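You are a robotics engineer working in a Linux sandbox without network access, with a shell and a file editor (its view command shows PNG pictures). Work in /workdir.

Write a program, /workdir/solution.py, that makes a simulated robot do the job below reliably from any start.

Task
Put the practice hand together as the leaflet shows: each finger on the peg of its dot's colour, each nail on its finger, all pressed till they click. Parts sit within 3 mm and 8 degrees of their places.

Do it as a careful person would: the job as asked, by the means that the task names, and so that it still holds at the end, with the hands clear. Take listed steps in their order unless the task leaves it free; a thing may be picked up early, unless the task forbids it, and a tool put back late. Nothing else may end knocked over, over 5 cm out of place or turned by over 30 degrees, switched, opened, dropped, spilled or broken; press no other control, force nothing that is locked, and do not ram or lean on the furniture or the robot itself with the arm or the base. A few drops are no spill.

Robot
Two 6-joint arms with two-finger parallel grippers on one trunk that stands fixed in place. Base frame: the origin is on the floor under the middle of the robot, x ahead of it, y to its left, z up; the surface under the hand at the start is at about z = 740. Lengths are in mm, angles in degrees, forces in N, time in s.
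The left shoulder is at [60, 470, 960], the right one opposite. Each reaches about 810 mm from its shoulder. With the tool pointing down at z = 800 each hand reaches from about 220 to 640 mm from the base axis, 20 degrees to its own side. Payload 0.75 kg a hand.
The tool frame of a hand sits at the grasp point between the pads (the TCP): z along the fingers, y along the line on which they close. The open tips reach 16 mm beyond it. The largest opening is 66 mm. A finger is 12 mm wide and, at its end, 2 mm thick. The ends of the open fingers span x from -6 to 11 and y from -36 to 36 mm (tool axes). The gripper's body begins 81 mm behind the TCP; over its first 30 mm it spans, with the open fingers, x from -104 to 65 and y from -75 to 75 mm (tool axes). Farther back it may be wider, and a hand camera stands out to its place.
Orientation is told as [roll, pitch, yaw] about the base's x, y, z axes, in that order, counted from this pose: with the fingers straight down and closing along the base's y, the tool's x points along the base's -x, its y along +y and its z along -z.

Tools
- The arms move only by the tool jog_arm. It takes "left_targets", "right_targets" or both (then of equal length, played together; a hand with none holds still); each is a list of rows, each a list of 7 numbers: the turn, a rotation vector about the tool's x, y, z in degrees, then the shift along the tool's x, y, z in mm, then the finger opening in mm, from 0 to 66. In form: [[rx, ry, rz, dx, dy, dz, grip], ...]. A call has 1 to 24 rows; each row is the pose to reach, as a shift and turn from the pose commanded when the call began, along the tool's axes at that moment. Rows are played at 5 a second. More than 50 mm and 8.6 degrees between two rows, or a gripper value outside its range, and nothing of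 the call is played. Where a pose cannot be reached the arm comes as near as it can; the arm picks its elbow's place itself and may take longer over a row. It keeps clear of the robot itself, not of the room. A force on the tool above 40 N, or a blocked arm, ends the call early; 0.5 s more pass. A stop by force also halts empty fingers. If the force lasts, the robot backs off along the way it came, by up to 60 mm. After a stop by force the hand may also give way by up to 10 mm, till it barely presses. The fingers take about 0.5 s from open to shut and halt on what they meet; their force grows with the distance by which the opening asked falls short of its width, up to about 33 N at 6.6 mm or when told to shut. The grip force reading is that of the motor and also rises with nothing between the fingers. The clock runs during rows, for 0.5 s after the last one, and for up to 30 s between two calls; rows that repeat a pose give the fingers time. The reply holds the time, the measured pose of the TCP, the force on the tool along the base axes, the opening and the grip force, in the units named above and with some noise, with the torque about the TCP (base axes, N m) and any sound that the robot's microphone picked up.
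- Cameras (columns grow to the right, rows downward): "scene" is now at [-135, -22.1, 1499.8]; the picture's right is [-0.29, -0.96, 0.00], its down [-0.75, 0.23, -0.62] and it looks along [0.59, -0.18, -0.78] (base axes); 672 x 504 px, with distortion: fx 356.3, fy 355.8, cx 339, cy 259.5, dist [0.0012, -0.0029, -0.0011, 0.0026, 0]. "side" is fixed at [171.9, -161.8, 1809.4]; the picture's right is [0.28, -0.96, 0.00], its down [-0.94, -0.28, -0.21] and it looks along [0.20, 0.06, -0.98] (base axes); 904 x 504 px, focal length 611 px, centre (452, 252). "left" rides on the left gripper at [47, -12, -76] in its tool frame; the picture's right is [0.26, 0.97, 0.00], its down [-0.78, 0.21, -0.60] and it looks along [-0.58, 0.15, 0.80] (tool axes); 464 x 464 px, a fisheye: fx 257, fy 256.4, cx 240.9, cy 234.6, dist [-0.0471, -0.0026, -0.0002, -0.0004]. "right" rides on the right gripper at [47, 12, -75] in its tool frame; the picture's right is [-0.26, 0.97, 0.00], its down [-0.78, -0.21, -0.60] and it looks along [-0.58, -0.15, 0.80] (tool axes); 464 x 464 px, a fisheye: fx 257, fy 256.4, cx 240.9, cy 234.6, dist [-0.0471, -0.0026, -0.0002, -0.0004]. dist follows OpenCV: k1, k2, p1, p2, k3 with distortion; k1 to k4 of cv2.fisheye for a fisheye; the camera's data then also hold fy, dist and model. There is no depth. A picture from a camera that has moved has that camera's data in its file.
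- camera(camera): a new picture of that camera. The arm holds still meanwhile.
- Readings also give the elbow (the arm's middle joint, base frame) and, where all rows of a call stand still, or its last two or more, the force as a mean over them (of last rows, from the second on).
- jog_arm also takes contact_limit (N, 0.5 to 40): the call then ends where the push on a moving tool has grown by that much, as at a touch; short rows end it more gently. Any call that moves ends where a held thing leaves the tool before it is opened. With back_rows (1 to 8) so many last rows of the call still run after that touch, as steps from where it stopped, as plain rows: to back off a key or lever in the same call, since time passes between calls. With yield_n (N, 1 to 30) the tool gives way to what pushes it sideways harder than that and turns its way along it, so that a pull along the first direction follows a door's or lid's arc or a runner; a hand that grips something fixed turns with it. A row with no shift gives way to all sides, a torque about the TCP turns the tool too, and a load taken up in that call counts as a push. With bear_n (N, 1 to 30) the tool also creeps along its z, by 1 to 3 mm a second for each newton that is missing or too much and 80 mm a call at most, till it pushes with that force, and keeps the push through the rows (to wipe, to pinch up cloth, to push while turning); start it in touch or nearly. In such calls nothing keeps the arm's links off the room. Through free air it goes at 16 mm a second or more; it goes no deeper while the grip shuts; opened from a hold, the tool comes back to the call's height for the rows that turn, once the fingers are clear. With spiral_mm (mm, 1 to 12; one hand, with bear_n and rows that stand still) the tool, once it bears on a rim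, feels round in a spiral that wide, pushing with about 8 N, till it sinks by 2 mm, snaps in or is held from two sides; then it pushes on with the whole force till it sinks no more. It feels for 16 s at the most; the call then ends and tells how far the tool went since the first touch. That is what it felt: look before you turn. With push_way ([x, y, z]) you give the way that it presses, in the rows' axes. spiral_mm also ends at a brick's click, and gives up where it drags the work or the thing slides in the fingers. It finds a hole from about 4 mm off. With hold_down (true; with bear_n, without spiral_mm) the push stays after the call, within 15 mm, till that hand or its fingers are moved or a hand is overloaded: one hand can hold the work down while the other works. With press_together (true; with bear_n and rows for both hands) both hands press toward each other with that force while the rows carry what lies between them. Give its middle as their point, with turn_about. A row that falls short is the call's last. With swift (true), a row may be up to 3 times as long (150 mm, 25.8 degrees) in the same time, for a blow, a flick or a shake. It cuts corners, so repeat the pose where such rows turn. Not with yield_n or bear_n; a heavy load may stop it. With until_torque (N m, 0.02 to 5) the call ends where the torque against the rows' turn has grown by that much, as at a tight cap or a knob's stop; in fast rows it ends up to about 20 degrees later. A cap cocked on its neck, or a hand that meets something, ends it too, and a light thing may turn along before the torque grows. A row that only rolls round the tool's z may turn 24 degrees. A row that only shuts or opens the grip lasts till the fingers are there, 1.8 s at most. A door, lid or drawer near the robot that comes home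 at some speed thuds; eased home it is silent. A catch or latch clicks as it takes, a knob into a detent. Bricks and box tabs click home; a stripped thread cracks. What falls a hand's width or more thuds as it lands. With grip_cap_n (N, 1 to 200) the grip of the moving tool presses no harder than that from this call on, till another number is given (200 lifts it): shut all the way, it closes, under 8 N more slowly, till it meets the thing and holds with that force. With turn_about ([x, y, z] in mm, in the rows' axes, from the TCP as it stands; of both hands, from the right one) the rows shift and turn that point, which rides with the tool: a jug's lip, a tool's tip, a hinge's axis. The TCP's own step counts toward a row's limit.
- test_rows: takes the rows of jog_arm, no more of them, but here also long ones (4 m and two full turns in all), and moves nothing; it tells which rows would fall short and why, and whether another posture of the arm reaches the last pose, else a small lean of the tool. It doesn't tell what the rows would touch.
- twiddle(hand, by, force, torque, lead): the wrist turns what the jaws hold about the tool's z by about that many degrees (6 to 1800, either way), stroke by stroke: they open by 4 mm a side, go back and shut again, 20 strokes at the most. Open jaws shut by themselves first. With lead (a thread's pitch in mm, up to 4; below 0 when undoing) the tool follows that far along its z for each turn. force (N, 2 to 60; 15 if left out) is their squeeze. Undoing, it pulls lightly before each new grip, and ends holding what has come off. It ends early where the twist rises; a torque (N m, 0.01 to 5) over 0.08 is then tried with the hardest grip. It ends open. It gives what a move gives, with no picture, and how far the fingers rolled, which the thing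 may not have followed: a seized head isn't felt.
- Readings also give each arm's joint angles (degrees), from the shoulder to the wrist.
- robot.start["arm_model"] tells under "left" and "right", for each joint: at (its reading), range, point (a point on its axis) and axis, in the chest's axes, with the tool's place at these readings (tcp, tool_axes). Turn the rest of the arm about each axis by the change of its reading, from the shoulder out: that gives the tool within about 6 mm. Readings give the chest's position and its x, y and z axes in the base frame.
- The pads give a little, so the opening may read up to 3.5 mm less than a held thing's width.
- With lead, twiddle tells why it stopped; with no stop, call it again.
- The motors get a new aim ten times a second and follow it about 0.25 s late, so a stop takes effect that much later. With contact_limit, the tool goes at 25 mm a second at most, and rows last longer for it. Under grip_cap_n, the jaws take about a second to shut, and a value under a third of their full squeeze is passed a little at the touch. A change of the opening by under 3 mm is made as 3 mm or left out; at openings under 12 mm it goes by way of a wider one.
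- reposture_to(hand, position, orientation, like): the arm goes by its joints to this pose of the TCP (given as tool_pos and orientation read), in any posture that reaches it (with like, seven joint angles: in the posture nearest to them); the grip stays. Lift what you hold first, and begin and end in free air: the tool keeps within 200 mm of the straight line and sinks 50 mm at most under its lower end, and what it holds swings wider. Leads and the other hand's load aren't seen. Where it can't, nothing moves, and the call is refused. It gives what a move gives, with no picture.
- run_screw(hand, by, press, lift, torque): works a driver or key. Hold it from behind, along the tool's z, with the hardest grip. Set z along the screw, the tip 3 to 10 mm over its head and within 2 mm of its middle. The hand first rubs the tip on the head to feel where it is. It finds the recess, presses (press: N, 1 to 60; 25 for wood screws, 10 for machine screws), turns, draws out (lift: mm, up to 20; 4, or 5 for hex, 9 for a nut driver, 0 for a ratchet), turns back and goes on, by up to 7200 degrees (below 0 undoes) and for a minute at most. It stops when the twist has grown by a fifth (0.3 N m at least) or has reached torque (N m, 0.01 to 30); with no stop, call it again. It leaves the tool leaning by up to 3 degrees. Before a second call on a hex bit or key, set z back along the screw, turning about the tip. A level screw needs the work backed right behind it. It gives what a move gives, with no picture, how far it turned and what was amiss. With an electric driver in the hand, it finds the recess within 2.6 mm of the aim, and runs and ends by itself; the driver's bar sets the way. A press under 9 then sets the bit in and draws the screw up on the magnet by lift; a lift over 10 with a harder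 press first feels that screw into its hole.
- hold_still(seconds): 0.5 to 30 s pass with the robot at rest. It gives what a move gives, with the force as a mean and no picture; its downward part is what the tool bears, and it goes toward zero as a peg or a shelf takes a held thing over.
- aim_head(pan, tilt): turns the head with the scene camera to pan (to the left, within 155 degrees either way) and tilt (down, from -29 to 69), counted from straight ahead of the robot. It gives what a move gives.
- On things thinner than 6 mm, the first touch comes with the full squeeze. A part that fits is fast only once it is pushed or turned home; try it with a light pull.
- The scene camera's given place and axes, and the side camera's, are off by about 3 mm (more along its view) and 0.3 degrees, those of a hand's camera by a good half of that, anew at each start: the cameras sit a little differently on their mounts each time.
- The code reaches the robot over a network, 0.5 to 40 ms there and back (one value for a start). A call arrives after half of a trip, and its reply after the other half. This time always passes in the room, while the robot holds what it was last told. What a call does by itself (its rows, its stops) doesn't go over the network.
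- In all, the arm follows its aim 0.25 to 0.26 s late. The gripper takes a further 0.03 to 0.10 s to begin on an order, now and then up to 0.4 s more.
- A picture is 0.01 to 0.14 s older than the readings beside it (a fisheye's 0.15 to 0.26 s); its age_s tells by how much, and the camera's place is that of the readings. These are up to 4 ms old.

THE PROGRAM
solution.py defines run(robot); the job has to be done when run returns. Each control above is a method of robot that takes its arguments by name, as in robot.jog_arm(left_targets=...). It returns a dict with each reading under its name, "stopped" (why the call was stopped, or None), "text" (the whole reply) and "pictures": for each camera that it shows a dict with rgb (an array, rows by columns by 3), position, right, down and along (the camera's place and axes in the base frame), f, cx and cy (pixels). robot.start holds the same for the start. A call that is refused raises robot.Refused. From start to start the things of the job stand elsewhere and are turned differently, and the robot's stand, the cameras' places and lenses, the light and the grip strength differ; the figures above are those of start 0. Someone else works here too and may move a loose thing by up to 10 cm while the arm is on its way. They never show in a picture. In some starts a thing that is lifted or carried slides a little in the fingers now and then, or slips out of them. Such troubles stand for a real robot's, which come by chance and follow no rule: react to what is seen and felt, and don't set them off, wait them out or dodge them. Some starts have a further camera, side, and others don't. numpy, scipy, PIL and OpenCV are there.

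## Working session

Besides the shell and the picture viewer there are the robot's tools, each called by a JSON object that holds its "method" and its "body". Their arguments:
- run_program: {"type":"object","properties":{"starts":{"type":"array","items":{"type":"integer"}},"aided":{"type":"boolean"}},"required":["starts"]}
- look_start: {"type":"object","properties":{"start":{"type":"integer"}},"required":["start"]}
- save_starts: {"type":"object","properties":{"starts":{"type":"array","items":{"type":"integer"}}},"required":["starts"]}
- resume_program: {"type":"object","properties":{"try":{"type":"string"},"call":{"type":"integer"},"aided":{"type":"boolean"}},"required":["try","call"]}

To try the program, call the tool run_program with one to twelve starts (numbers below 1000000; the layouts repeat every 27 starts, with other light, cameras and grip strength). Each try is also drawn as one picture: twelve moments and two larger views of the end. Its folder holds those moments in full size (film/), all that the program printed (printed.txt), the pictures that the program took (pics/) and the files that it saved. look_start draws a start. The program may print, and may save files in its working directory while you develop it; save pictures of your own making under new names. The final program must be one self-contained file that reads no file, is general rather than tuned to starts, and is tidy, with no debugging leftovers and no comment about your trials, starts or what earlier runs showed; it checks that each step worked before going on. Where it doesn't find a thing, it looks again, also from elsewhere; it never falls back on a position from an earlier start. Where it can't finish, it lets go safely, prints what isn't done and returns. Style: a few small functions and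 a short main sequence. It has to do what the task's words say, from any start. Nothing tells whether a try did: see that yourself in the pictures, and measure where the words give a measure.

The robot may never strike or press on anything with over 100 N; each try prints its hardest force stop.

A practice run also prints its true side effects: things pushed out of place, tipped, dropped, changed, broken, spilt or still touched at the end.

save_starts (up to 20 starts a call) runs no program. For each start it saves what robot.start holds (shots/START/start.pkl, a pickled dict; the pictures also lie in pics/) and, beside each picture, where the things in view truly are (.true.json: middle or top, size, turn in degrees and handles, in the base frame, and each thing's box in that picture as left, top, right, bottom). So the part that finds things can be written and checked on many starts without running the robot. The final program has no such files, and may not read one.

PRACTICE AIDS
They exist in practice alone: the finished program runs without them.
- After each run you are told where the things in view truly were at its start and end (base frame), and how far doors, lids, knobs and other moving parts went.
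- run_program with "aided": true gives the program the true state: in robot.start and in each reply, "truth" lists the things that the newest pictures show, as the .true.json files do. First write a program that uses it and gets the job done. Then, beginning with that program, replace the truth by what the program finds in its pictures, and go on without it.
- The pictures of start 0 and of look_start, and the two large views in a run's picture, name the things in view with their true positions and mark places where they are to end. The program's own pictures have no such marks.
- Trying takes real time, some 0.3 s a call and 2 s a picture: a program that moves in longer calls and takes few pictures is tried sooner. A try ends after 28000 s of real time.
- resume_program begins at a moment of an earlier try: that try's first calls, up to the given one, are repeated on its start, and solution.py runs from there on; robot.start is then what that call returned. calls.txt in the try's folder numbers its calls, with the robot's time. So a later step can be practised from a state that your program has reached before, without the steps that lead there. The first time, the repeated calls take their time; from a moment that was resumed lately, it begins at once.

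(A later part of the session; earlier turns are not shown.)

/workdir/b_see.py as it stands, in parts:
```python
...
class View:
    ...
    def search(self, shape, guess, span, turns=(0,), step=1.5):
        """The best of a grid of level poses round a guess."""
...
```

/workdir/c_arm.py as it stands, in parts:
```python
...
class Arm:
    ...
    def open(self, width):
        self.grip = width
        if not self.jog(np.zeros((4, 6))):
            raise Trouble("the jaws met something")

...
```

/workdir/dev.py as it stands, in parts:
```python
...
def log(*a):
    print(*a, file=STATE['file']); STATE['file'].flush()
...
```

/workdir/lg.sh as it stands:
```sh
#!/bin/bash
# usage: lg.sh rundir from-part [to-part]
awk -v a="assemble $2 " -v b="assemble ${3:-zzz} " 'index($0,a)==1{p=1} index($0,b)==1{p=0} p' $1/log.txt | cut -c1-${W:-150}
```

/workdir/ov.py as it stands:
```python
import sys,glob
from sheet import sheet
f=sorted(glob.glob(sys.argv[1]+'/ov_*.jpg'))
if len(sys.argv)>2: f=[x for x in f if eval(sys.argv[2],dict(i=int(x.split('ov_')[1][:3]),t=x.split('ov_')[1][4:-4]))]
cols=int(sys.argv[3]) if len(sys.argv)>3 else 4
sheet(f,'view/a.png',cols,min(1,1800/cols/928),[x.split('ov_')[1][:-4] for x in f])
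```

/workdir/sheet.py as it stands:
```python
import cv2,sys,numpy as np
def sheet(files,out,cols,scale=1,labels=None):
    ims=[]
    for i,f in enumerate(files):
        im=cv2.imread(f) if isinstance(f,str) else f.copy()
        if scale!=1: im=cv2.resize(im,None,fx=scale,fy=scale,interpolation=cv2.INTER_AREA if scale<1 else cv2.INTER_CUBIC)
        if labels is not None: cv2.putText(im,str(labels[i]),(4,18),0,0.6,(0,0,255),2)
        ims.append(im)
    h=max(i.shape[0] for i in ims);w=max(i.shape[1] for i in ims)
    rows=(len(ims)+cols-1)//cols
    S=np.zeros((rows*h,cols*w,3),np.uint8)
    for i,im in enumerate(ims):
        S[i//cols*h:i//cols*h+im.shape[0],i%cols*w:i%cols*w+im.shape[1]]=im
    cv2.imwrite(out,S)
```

```bash
cd /workdir && grep -nE "heard|^assemble|^press_home|^let_go|-> " runs/052_start2047/log.txt | cut -c1-170 | sed -n '24,70p'; W=200 ./lg.sh runs/052_start2047 pink red | tail -32; ls runs/052_start2047 | grep -v ov_
```

```text
547:press_home little call 367 clock 718.4 real 591
553:       374 ['press', 'press_home'] [499.1, -299.1, 786.8] F [5.6, 2.7, 19.6] w 0.0 ['heard: snap']
562:   -> True clicks 5 of 5 askew [-0.17 -0.66] []
563:assemble white call 378 clock 736.4 real 604
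611:let_go right call 404 clock 777.6 real 639
613:press_home white call 406 clock 781.9 real 641
616:       410 ['press', 'press_home'] [423.4, -244.3, 785.7] F [0.3, -0.9, 13.2] w 0.0 ['heard: snap']
625:   -> True clicks 6 of 6 askew [ 0.17 -0.16] []
626:assemble pink call 414 clock 795.3 real 652
675:let_go right call 441 clock 837.6 real 693
676:       442 ['open', 'let_go'] [445.5, -204.4, 782.5] F [-1.8, -0.7, 0.9] w 22.6 ['heard: snap']
684:   -> True clicks 7 of 7 askew [ 0.43 -0.49] []
685:assemble red call 445 clock 843.3 real 698
730:       473 ['move', 'move'] [524.6, -155.0, 787.0] F [-0.7, -0.8, 1.3] w 17.9 ['heard: pop']
732:       474 ['move', 'move'] [525.8, -154.8, 786.2] F [-7.8, -5.5, 4.2] w 17.9 ['heard: snap']
740:let_go right call 476 clock 895.2 real 749
742:press_home red call 478 clock 900.7 real 755
747:       484 ['press', 'press_home'] [526.5, -153.9, 785.8] F [-1.7, -1.8, 21.7] w 0.0 ['heard: snap']
756:   -> True clicks 8 of 8 askew [-0.7   1.09] []
757:assemble teal call 488 clock 915.0 real 771
807:let_go right call 516 clock 961.6 real 817
809:press_home teal call 518 clock 965.9 real 819
815:       525 ['press', 'press_home'] [460.9, -319.2, 785.6] F [-2.0, -0.1, 22.0] w 0.0 ['heard: snap']
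824:   -> True clicks 9 of 9 askew [ 0.26 -0.37] []
825:assemble purple call 529 clock 983.3 real 834
892:let_go right call 568 clock 1048.2 real 893
894:press_home purple call 570 clock 1052.6 real 895
898:       575 ['press', 'press_home'] [432.6, -288.0, 785.7] F [-1.0, -1.5, 23.0] w 0.0 ['heard: snap']
907:   -> True clicks 10 of 10 askew [ 0.05 -0.06] []
         mv creep r miss [-0.2   0.52 -0.19] st 473 want [-0.07  1.3   0.01] short [-0.06 -0.07  0.1  -0.01 -0.08 -0.  ] trim [-0.06  0.11  0.05  0.08  0.1  -0.12] slack [0.12 0.15 0.13 0.16 0.13 0.07
   [94] sight pink 1.00 n37 [-0.01  0.09  0.13 -0.01 -0.53 -0.03]
   [94] find_hand base 0.92 n367 [ 0.01  0.05  0.11 -0.04  0.06 -0.06]
   [94] find_play other 0.80 n54 [-0.07  0.01  0.   -0.    0.    0.03]
      miss [-0.41  0.36 13.24  0.02 -0.56  0.06] hold [-0.36  0.22 -1.23  0.04  2.03 -0.09]
         mv creep r miss [-0.71  0.07 -1.68] st 474 want [-0.27  0.61 -0.29] short [-0.   -0.27  0.11 -0.13 -0.12 -0.16] trim [-0.06  0.06  0.08  0.05  0.1  -0.15] slack [0.12 0.11 0.12 0.14 0.13 0.1 
         mv creep r miss [-0.28  0.19 -1.48] st 474 want [-0.   -0.27  0.11] short [-0.   -0.24  0.11 -0.1  -0.02  0.12] trim [-0.06  0.01  0.1   0.04  0.1  -0.13] slack [0.12 0.14 0.13 0.16 0.13 0.08
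         mv creep r miss [-1.67 -1.15 -1.38] st 474 want [-0.   -0.24  0.11] short [ 0.01  0.02 -0.37 -0.03  0.11  0.21] trim [-0.06  0.02  0.02  0.04  0.1  -0.08] slack [0.12 0.14 0.08 0.16 0.13 0.11
         mv creep r miss [-1.6  -0.88 -0.68] st 474 want [ 0.01  0.02 -0.37] short [-0.   -0.02 -0.14 -0.05 -0.23  0.2 ] trim [-0.06  0.02 -0.    0.04  0.05 -0.04] slack [0.12 0.14 0.1  0.16 0.1  0.14
         mv creep r miss [ 0.3  -0.19  0.63] st 474 want [-0.   -0.02 -0.13] short [ 0.03  0.09 -0.02  0.03 -0.01 -0.23] trim [-0.06  0.02 -0.01  0.04  0.05 -0.09] slack [0.12 0.14 0.1  0.16 0.1  0.11
   [95] sight pink 0.97 n37 [-0.   -0.06  0.06  0.02 -0.08 -0.01]
   [95] find_hand base 0.95 n376 [ 0.38  0.07  0.21 -0.06  0.04  0.05]
   [95] find_play other 0.90 n57 [-0.04  0.05  0.   -0.    0.    0.23]
      miss [ 0.02 -0.1  10.03  0.05 -0.11 -0.47] hold [-0.36  0.27 -1.29  0.02  2.11 -0.09]
         mv lower_into_place r miss [-0.2   0.19 -0.28] st 474 want [-0.01  0.53 -0.08] short [-0.   -0.08  0.08 -0.08 -0.09 -0.32] trim [-0.06  0.02 -0.01  0.04  0.05 -0.09] slack [0.12 0.14 0.1  0.1
         mv lower_into_place r miss [-0.36 -0.35 -1.56] st 474 want [-0.    0.21  0.12] short [-0.09 -0.19 -0.    0.26  0.04 -0.27] trim [-0.06  0.02 -0.01  0.04  0.05 -0.09] slack [0.12 0.14 0.1  0.1
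         mv lower_into_place r miss [-0.16  0.25 -0.17] st 474 want [-0.09  0.1   0.04] short [-0.05  0.03 -0.1   0.04  0.16 -0.01] trim [-0.06  0.02 -0.01  0.04  0.05 -0.09] slack [0.12 0.14 0.1  0.1
   [96] sight pink 1.00 n38 [-0.06  0.01  0.05 -0.07  0.22 -0.1 ]
   [96] find_hand base 0.92 n380 [-0.5  -0.1  -0.46 -0.08  0.05 -0.03]
   [96] find_play other 0.80 n56 [-0.05  0.07 -0.01 -0.   -0.    0.25]
      miss [ 0.13  0.54  1.33  0.01  0.14 -0.18] hold [-0.29  0.26 -1.34  0.09  1.89  0.02]
straighten pink call 441 clock 837.6 real 693
let_go right call 441 clock 837.6 real 693
       442 ['open', 'let_go'] [445.5, -204.4, 782.5] F [-1.8, -0.7, 0.9] w 22.6 ['heard: snap']
         mv let_go r miss [ 0.44 -0.01 -0.18] st 475 want [ 0.   -2.21 -0.41] short [-0.    0.02 -0.07  0.08  0.2  -0.21] trim [-0.06  0.02 -0.02  0.04  0.09 -0.13] slack [0.12 0.14 0.11 0.16 0.13 0.0
is_in_place pink call 443 clock 841.6 real 696
         mv is_in_place r miss [ 1.42 -0.99  0.16] st 459 want [ 3.35 -5.16  4.84] short [ 0.32 -0.01  0.05 -0.28  0.05  0.46] trim [-0.06  0.02 -0.02  0.04  0.09 -0.13] slack [0.12 0.14 0.11 0.16 0.1
   [97] find_hand base 0.90 n484 [-0.34  0.25  0.31  0.07  0.01  0.03]
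   [97] find_hand base 0.90 n484 [-0.   -0.01 -0.01  0.01  0.04  0.  ]
   [97] find_play other 0.90 n63 [-0.    0.1   0.   -0.    0.   -0.72]
   [97] is_in_place pink 1.00 n41 [ 0.41 -0.1   0.78 -0.04 -0.3  -1.28]
   -> True clicks 7 of 7 askew [ 0.43 -0.49] []
calls.txt
film
film.png
log.pkl
log.txt
pics
printed.txt
solution.py
state_index.pkl
state_little.pkl
state_middle.pkl
state_pink.pkl
state_purple.pkl
state_red.pkl
state_ring.pkl
state_teal.pkl
state_thumb.pkl
state_white.pkl
```

```bash
cd /workdir && cat > v32.py <<'E'
import glob,re,sys,collections
# parts that were never pressed
for d in sorted(sum((glob.glob(f'runs/{k}_*') for k in sys.argv[1:]),[])):
    part=None; rows={}
    for l in open(d+'/log.txt'):
        if l.startswith('assemble'): part=l.split()[1]; rows.setdefault(part,[])
        if part is None: continue
        if 'heard' in l: rows[part].append('+'.join(re.findall('snap|pop',l))+'@'+re.search(r"\['(\w+)'(?:, '(\w+)')?",l).group(2))
        if l.startswith('press_home'): rows[part].append('PRESS '+l.split()[1])
    for p,r in rows.items():
        if not any(x.endswith('snap@press_home') for x in r): print(d[5:],p,r)
E
python3 v32.py 043 044 045 046 047 048 049 050 051 052
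```

```text
048_start2030 white ['snap@lower_into_place']
052_start2039 white []
052_start2039 pink []
052_start2047 pink ['snap@let_go']
```

```bash
cd /workdir && grep -E "calibrate" runs/052_start2051/log.txt; python3 ov.py runs/052_start2051 "t=='calibrate' and 7<i<22" 4; grep -h " calibrate base" runs/04[6-9]_*/log.txt runs/05*/log.txt | awk '{print $4}' | sort -n | head -12 | tr '\n' ' '; grep -h " calibrate base" runs/04[6-9]_*/log.txt runs/05*/log.txt | wc -l
```

```text
calibrate right call 8 clock 11.9 real 15
   [3] calibrate base 0.97 n428 [-0.68 -1.22  0.49 -1.15 -0.54 -0.77]
   [4] calibrate base 1.00 n451 [ 1.44  0.37 -0.14 -0.08  0.01 -0.03]
   [5] calibrate base 0.99 n441 [ 0.12  0.5  -0.19  0.28 -0.03 -0.07]
   [6] calibrate base 0.99 n477 [-0.39 -0.32 -0.08  0.03  0.03  0.04]
calibrate left call 20 clock 38.5 real 34
   [8] calibrate base 0.90 n248 [ 0.98  0.43 -0.36  0.9  -1.47  3.17]
   [9] calibrate base 0.92 n275 [ 0.42  1.03  1.01  0.27 -0.18 -0.23]
   [10] calibrate base 0.48 n257 [-1.69  7.94  5.35  1.53 -3.22  5.25]
calibrate left call 114 clock 201.5 real 175
   [28] calibrate base 0.88 n282 [-0.7  -2.09 -0.38 -0.02  0.04 -0.63]
   [29] calibrate base 0.90 n312 [-0.48  0.26 -0.29  0.1  -0.08 -0.01]
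   [30] calibrate base 0.86 n267 [-0.04  0.67  0.18 -0.18  0.2  -0.06]
   [31] calibrate base 0.89 n299 [-1.33  0.16 -0.3   0.03  0.11 -0.1 ]
0.48 0.70 0.73 0.73 0.74 0.76 0.76 0.77 0.78 0.79 0.80 0.82 563
```

View /workdir/view/a.png

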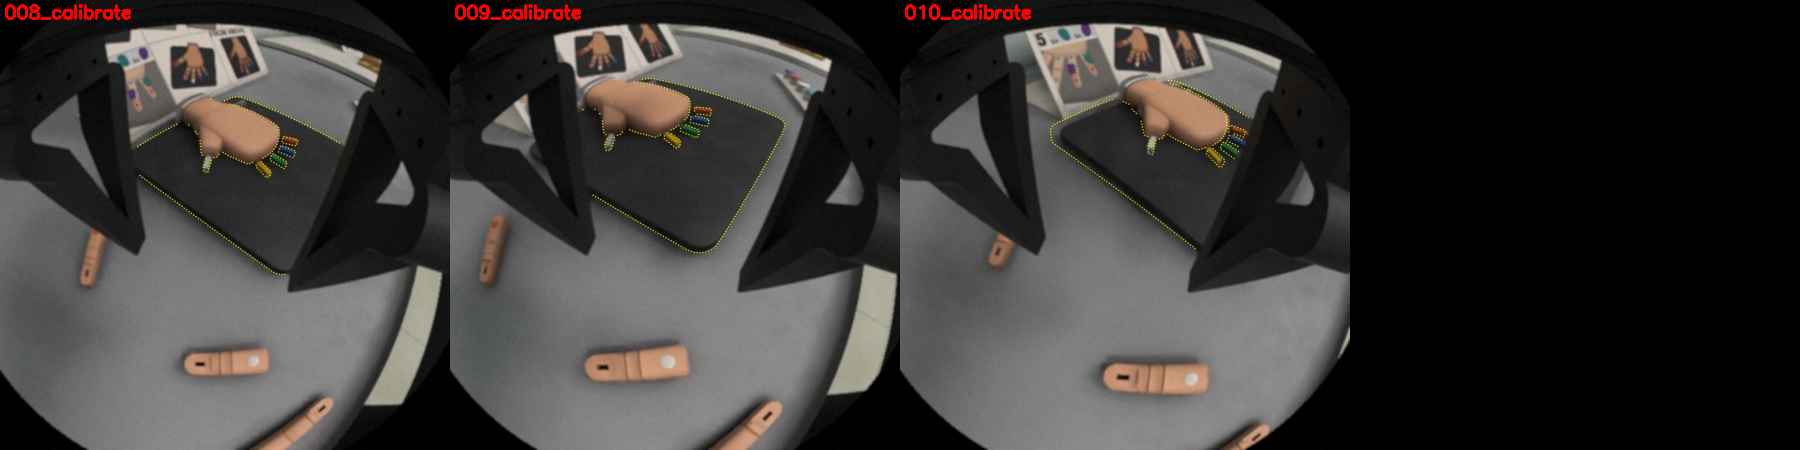

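```bash
cd /workdir && cat build.sh && wc -l a_geo.py b_see.py c_arm.py d_find.py e_bench.py f_look.py g_take.py h_job.py dev.py && cat g_take.py h_job.py
```

```text
#!/bin/bash
cat a_geo.py b_see.py c_arm.py d_find.py e_bench.py f_look.py g_take.py h_job.py "$@" > solution.py
python3 -c "import solution"
  294 a_geo.py
  181 b_see.py
  236 c_arm.py
  101 d_find.py
  158 e_bench.py
  162 f_look.py
  187 g_take.py
  203 h_job.py
  130 dev.py
 1652 total
# ------------------------------------------------------------ taking the parts

def grip_at(along, height, turn=0, pitch=0, roll=0):
    """The tool's pose in a part's frame, the tips of the jaws at a given place."""
    return twist(along, 0, height, rz=turn) @ twist(ry=pitch) @ twist(rx=roll) @ twist(PAD_X, 0, TIP_Z) @ DOWN


# cost; the tool in the part's frame, before and after the jaws have squared the part; the jaws' opening
Grip = collections.namedtuple("Grip", "cost open shut opening")
FITTING = {**dict.fromkeys(FINGERS, Grip(0, grip_at(-28, 2.8), grip_at(-28, 2.8), 30)),
           **dict.fromkeys(NAILS, Grip(0, grip_at(-1, -1), grip_at(-1, -1), 28))}
SPOTS = np.array([twist(x, y, rz=turn) for x in range(260, 590, 20) for y in range(-740, 300, 20)
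                  for turn in range(0, 360, 30)])


def is_ready(bench, name, pose):
    """Whether the right hand can take a part that lies so in the grip that it is fitted with."""
    grip, tool = FITTING[name], pose @ FITTING[name].open
    room = clearance(bench.room(middle_of(name, pose)), place(tool, gripper_points(grip.opening)))
    return abs(bank(pose)) < 9 and tilt(pose) < 32 and room > 0 and bench.right.reaches(tool)


def holds_on(name, pose):
    """Where a part can be held: cost, the point, the jaws' turn and skew, how far they reach past it, the width."""
    skews = (0, 15, -15, 30, -30)
    if name in FINGERS:
        length = FINGERS[name][0]
        return [(cost, place(pose, (along, 0, 7.8)), turn, skew, 5, 20) for turn in (0, 180) for skew in skews
                for cost, along in ((0, -.45 * length), (.5, -15), (.6, 22 - length))]
    point, leaning = place(pose, (-5, 0, 1)) + .7 * UP, 15 < abs(bank(pose)) < 165
    return ([(1, point, turn, 0, depth, 27.3) for turn in (90, -90) for depth in (5, 3.3)]
            + [(10 * leaning, point, turn, skew, 3.5, 17) for turn in (0, 180) for skew in skews])


def grips_on(bench, name, pose):
    """The grips on a loose part that have room; the straighter and deeper, the cheaper."""
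    room, grips = bench.room(middle_of(name, pose)) + (.7 if name in FINGERS else 0), []
    ways = itertools.product(holds_on(name, pose), (0, 15, -15, 30, -30, -41, 45), (0, 8, -8, 16, -16), (10, 5))
    for (cost, point, turn, skew, depth, width), pitch, roll, play in ways:
        opening, anchor = width + play + abs(skew) / 4, twist(*point, rz=heading(pose))
        tool, shut = (anchor @ grip_at(0, 0, turn + k * skew, pitch, roll) @ twist(z=depth) for k in (1, 0))
        lift = twist(z=max(0, -clearance(room, place(tool, gripper_points(opening)))))
        bite = TIP_Z - (inv(lift @ tool) @ anchor)[2, 3]
        if name in FINGERS:
            askew = (bank(pose) - (-roll if turn else roll) + 45) % 90 - 45
            shut = anchor @ twist(rx=askew) @ inv(anchor) @ shut
        if bite > 1.5:
            cost += abs(pitch) / 25 + abs(roll) / 8 + abs(skew) / 15 + (play < 10) * 2.5 + max(0, 4 - bite) / 2
            grips.append(Grip(cost + bench.chance(), inv(pose) @ lift @ tool, inv(pose) @ lift @ shut, opening))
    return grips


def better_lies(name, pose):
    """Ways to let go of a part so that it comes to lie face up, or nearer to that, with their costs.

    A finger that is far from that is stood on its tip, leaning so that it sinks on to its underside.
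    """
    now, rolls = abs(bank(pose)), (20, 42) if name in FINGERS else (45, 70, 80, 90)
    return [(0, lying(name, 0, -9 * (name in NAILS))), (8 + now / 12, lying(name, bank(pose))),
            *((roll / 12, lying(name, side * roll)) for roll in rolls for side in (1, -1) if roll < now - 22),
            *((lean / 10, twist(-17) @ lying(name, 0, -lean)) for lean in (58, 66) if name in FINGERS and now > 60)]


def good_spots(bench, name, pose, room):
    """Free level places where the right hand can take a part well, the nearest first.

    A fallen part goes some way off and well inside the arm's range, where there is more choice of grips.
    """
    spots, grip, rest = SPOTS.copy(), FITTING[name], rests(name)[0]
    stretch, away = (560, 0) if tilt(pose) < 60 else (480, bench.random.uniform(40, 120))
    spots = spots[bench.right.stretch(twist(z=TABLE) @ spots @ rest @ grip.open) < stretch]
    spots[:, 2, 3] = room[cells(spots[:, :2, 3])]
    spine = cells(place(spots, [(x * np.ptp(corners_of(SHAPES[name])[:, 0]), 0, 0) for x in (-.45, -.2, 0, .2, .45)]))
    even = (grown(room, 22)[spine].max(1) + grown(-room, 16)[spine].max(1) < 1) & (spots[:, 2, 3] < TABLE + PLATE + 4)
    spots = spots[even]
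    spots = spots[clearance(grown(room, 10), place(spots @ rest @ grip.open, gripper_points(grip.opening)), 10) > 0]
    turns = np.degrees(np.arctan2(spots[:, 1, 0], spots[:, 0, 0]))
    distance = norm(np.c_[spots[:, :2, 3] - middle_of(name, pose), wrap(turns - heading(pose)) / 2], axis=1)
    return spots[np.argsort(np.abs(distance - away) + 10 * (spots[:, 2, 3] - TABLE))]


def way_out(tool):
    """Two poses for leaving a part; if the jaws lean sideways, the upper one first rolls it on."""
    aside = twist(*-20 * tool[2, 1] * tool[:2, 1]) @ tool
    return aside, aside @ twist(z=-30)


def plan_relay(bench, name, pose, grips, arms):
    """How a part is best laid down anew: the arm, the grip, the new spot, and the tool's pose for letting go."""
    room = bench.room(middle_of(name, pose))
    spots, roomy, plans = good_spots(bench, name, pose, room), grown(room, 8), []
    for grip, (cost, lie) in itertools.product(grips, better_lies(name, pose)):
        drop = max(0, .7 - place(lie @ grip.shut, gripper_points(grip.opening - 5))[:, 2].min())
        if drop < 6 and tilt(lie @ grip.shut @ DOWN) < 84.5:
            plans.append((grip.cost + cost + drop / 2, grip, twist(z=drop) @ lie @ grip.shut))
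    for (_, grip, release), arm in itertools.product(sorted(plans, key=first), arms):
        near = spots[arm.stretch(spots @ release) < 580]
        if len(near) and (arm.hold is not None or arm.reaches(pose @ grip.open)):
            for tool in (release, *way_out(release)):
                near = near[clearance(roomy, place(near @ tool, gripper_points(grip.opening - 5))) > 0]
            for spot in (near[k] for k in np.unique(np.geomspace(1, 2000, 50).astype(int)) - 1 if k < len(near)):
                if arm.reaches(spot @ release) and bench.right.reaches(spot @ rests(name)[0] @ FITTING[name].open, 6):
                    return arm, grip, spot, spot @ release
    raise Trouble("no hand can bring it to a better place")


def take_hold(arm, pose, grip, lifts, sink=0):
    """Go down the last bit, shut the jaws on a part and lift it gently."""
    if arm.creep(twist(z=sink / 2) @ pose @ grip.open, .7) > 2.5:
        raise Trouble("the jaws do not get round it")
    if sink:
        arm.move(twist(z=-sink) @ pose @ grip.open, .3, .15, touching=True)
    arm.open(0)
    if not 4 < arm.width < grip.opening - 3:
        raise Trouble("the jaws missed it")
    arm.hold, start = inv(grip.shut) @ grip.open @ inv(arm.pose) @ pose, arm.pose
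    for height in lifts:
        arm.move(twist(z=height) @ start, .4, .2)


def pick_up(bench, arm, name, pose, grip):
    """Close in on a loose part by sight and take it; for a flat nail the jaws go down till they touch."""
    bench.use(arm).grip = grip.opening
    bench.travel(arm, arm.drawn_in(pose @ grip.open @ twist(z=-45)))
    for back, span in ((35, 15), (18, 4)):
        arm.move(pose @ grip.open @ twist(z=-back), last=.3)
        pose = refit(arm.look(), name, pose, span)
    tips, part = place(pose @ grip.open, gripper_points(grip.opening)), place(pose, corners_of(loose_shape(name)))
    take_hold(arm, pose, grip, (10,), 2.5 * (name in NAILS and tips[:, 2].min() < part[:, 2].min() + 1.5))
    bench.loose = [spot for spot in bench.loose if norm(spot[:2, 3] - middle_of(name, pose)) > 22]


def put_down(bench, name, arm, spot, release):
    """Lay the held part on a spot and draw the jaws away from it."""
    bench.travel(bench.use(arm), twist(z=25) @ release)
    arm.creep(twist(z=5) @ release, 1)
    arm.move(release, .4, .2, touching=True)
    arm.hold, bench.last_seen[name] = None, spot[:2, 3]
    arm.open(arm.width + 8)
    aside, back = way_out(arm.pose)
    arm.move(aside, .6, .3, touching=True)
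    arm.move(arm.drawn_in(back), 1, .5)


def take_from_holder(bench, name):
    """Take a nail off its post; whether it was there."""
    arm, grip = bench.use(bench.right), FITTING[name]
    arm.grip = grip.opening
    bench.travel(arm, arm.drawn_in(bench.holder @ twist(-14, 0, 38) @ grip.open))
    find_holder(bench, arm.look(), 24)
    post = POSTS[bench.rack.index(name)]
    for height in (22, 9):
        arm.move(twist(z=height) @ bench.holder @ post @ grip.open, last=.3)
        view = arm.look()
        find_holder(bench, view)
        nail = bench.holder @ post
        if not view.shows(name, place(nail, NAIL_TOP)) or view.agreement(SHAPES[name], nail).mean() < .15:
            bench.last_seen.setdefault(name, nail[:2, 3])
            return False
    take_hold(arm, nail, grip, (4, 9, 16))
    return True


def fetch(bench, name):
    """Take a part in the right hand; one that lies awkwardly is first laid down better."""
    by_holder = name not in bench.last_seen or norm(bench.last_seen[name] - bench.holder[:2, 3]) < 100
    if name in NAILS and by_holder and take_from_holder(bench, name):
        return
    for _ in range(6):
        pose = locate(bench, name)
        if is_ready(bench, name, pose):
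            return pick_up(bench, bench.right, name, pose, FITTING[name])
        arm, grip, spot, release = plan_relay(bench, name, pose, grips_on(bench, name, pose), (bench.right, bench.left))
        pick_up(bench, arm, name, pose, grip)
        put_down(bench, name, arm, spot, release)
    raise Trouble("it does not come to lie well")


def empty_hands(bench, name):
    """Lay a part that is still held on a free bit of the table."""
    for arm in (bench.right, bench.left):
        if arm.hold is not None:
            grip = Grip(0, inv(arm.hold), inv(arm.hold), arm.width + 11)
            *_, spot, release = plan_relay(bench, name, arm.pose @ arm.hold, [grip], [arm])
            put_down(bench, name, arm, spot, release)


# ----------------------------------------------------------- fitting the parts

def sight(bench, name, span=0):
    """Look at the held part and at its seat: the part's shift and turn from there."""
    arm = bench.right
    view = arm.look()
    doubt = (3, .7, 1.5, 1.5, 3, 1) if name in FINGERS else (3, 1, .6, 1, 3, 1)
    pose, share = view.fit(SHAPES[name], arm.pose @ arm.hold, doubt, (10, 6, 4, 3, 2, 2))
    if share < .55:
        raise Trouble("it is not where it was in the jaws")
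    arm.hold = inv(arm.pose) @ pose
    view.hiding += moved(SHAPES[name], pose, 3)
    find_hand(bench, view, span)
    if name in NAILS:
        find_play(bench, view, NAILS[name][0])
    return untwist(inv(bench.seat(name)) @ pose)


def lower_into_place(bench, name):
    """Bring the held part over its seat by sight, then lower it till its peg or tab is well in.

    Feeling for a slot can turn the finger, so a nail is first tried a few times without that.
    """
    arm = bench.right
    hover, steps, inside = (6.5, (4.5, 2.5, 1), 2.6) if name in FINGERS else (9.5, (6, 3.5, 1), 4.2)

    def tool(height):
        return twist(z=height) @ bench.seat(name) @ inv(arm.hold)

    def gap():
        return arm.pose[2, 3] - tool(0)[2, 3]

    bench.travel(arm, arm.drawn_in(tool(42)))
    sight(bench, name, 14)
    arm.move(arm.drawn_in(tool(24)), last=.3)
    sight(bench, name)
    arm.creep(tool(hover + 4), 1)
    sight(bench, name)
    for tries in range(15):
        arm.creep(tool(hover), .4)
        miss = sight(bench, name)
        if norm(miss[:2]) < 1 and abs(miss[5]) < 1:
            for height in steps:
                if gap() < height + 4.5:
                    arm.move(tool(height), .3, .15, touching=True)
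            if gap() > inside and name in FINGERS:
                arm.press([6])
            elif gap() > inside and tries > 2:
                arm.feel()
            miss = sight(bench, name)
            if miss[2] < inside and norm(miss[:2]) < 2.5:
                return
            arm.rise(hover + 1 - miss[2])
    raise Trouble("it does not go into its seat")


def straighten(bench, nail):
    """With a nail's tab in the slot, draw its finger back if that has turned on its peg."""
    for _ in range(3):
        askew = (bench.base @ SEATS[nail] - bench.seat(nail))[:2, 3]
        if norm(askew) > 1.2:
            bench.right.move(twist(*askew) @ bench.right.pose, .3, .15, touching=True)
            sight(bench, nail)


def let_go(arm):
    arm.hold = None
    arm.open(arm.width + 8)
    arm.move(twist(z=20) @ arm.pose, .6, .3)


def press_home(bench, name):
    """Press on a part with the tips of the shut jaws."""
    arm, due = bench.right, bench.link.clicks + 1
    tool = bench.seat(name) @ (grip_at(-ROOT_TO_PEG, 17.5) if name in FINGERS else grip_at(-1, 4))
    arm.open(0)
    if arm.width > 3:
        raise Trouble("the jaws do not shut")
    arm.creep(twist(z=4) @ tool, .8)
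    arm.move(tool, .3, .15, touching=True)
    arm.press((8, 14, 20, 26, 32, 38, 52), due)
    arm.rise(8)


def is_in_place(bench, name):
    """Look down on a part's seat, and note whether the part is there."""
    arm = bench.use(bench.right)
    arm.grip = 50
    over = arm.drawn_in(bench.seat(name) @ grip_at(-25, 40))
    if norm(over[:2, 3] - arm.pose[:2, 3]) > 45:
        bench.travel(arm, over)
    else:
        arm.move(over)
    view = arm.look()
    jaws = view.hiding
    view.hiding = jaws + moved(SHAPES[name], bench.seat(name), 3)
    find_hand(bench, view, 6)
    if name in NAILS:
        find_play(bench, view, NAILS[name][0])
    view.hiding = jaws + [piece for nail in bench.mounted if nail in NAILS and nail != name
                          for piece in moved(SHAPES[nail], bench.seat(nail), 3)]
    pose, share = view.fit(SHAPES[name], bench.seat(name), (2, 2, 1, 1, 1, 3))
    miss = untwist(inv(bench.seat(name)) @ pose)
    colour, point = (FINGERS[name][4], DOT) if name in FINGERS else (name, NAIL_TOP)
    close = norm(miss[:3] * (1, 1, .7)) < 2.8 and norm(miss[3:]) < 7
    if not (share > .55 and close and view.shows(colour, place(pose, point))):
        bench.mounted.pop(name, None)
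        return False
    bench.mounted[name] = inv(bench.base) @ bench.seat(name)
    if name in FINGERS:
        find_play(bench, view, name)
    return True


def click_home(bench, name, due):
    """Press till the clicks that are due have been heard: this part first, then any that may have come loose."""
    under = [NAILS[name][0]] if name in NAILS else []
    for part in [name, *under, *(other for other in bench.mounted if other not in (name, *under))]:
        if bench.link.clicks < due and is_in_place(bench, part):
            press_home(bench, part)
    return bench.link.clicks >= due


# ----------------------------------------------------------------- the job

def back_off(bench):
    """Lift any hand that is low down straight up."""
    for arm in (bench.right, bench.left):
        if arm.pose[2, 3] < CRUISE:
            arm.relax()
            arm.play([arm.joints_for(arm.drawn_in(twist(z=30) @ arm.pose)) + arm.lead(arm.q)])


def is_well_held(arm, name):
    """Whether the jaws hold a part about as it has to be held for fitting."""
    if arm.hold is None:
        return False
    off = untwist(arm.hold @ FITTING[name].shut)
    return norm(off[:3] / ((8, 8, 5) if name in FINGERS else (5, 5, 3))) < 1 and norm(off[3:]) < 10


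def put_on(bench, name, due, regrip):
    """Fetch a part unless it is in the jaws already, set it on its seat and press it."""
    if regrip or not is_well_held(bench.right, name):
        empty_hands(bench, name)
        fetch(bench, name)
    bench.last_seen[name] = middle_of(name, bench.seat(name))
    lower_into_place(bench, name)
    if name in NAILS:
        straighten(bench, name)
    let_go(bench.right)
    if bench.link.clicks < due:
        press_home(bench, name)


def assemble(bench, name):
    """Fetch a part, fit it and press it home; after any trouble look afresh and try again."""
    due = bench.link.clicks + 1
    for attempt in range(8):
        try:
            bench.attempt = attempt
            if attempt:
                back_off(bench)
            if attempt or name in FINGERS:
                bench.survey()
            may_be_there = (attempt or name in bench.mounted) and bench.right.hold is None and bench.left.hold is None
            if not (may_be_there and is_in_place(bench, name)):
                put_on(bench, name, due, regrip=attempt % 2 == 0)
                if not is_in_place(bench, name):
                    raise Trouble("it did not stay in its seat")
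            return click_home(bench, name, due)
        except Trouble as trouble:
            print("%s: %s" % (name, trouble))
            if isinstance(trouble, Slip):
                bench.last_seen[name] = trouble.where
    return False


def clear_away(bench, name):
    """Lay down what is held and take both hands clear; whether that worked."""
    for _ in range(3):
        try:
            back_off(bench)
            empty_hands(bench, name)
            bench.park(bench.right)
            bench.park(bench.left)
            return True
        except Trouble as trouble:
            print("clearing away: %s" % trouble)
    return False


def run(robot):
    """Fit the parts in the leaflet's order; any that fail get a second turn."""
    bench, undone = Bench(robot), list(SHAPES)
    for name in 2 * undone:
        if name in undone and (name in FINGERS or NAILS[name][0] in bench.mounted):
            if assemble(bench, name):
                undone.remove(name)
            elif not clear_away(bench, name):
                break
    clear_away(bench, name)
    print("not done: " + ", ".join(undone) if undone else "all ten parts are in place and have clicked")
```

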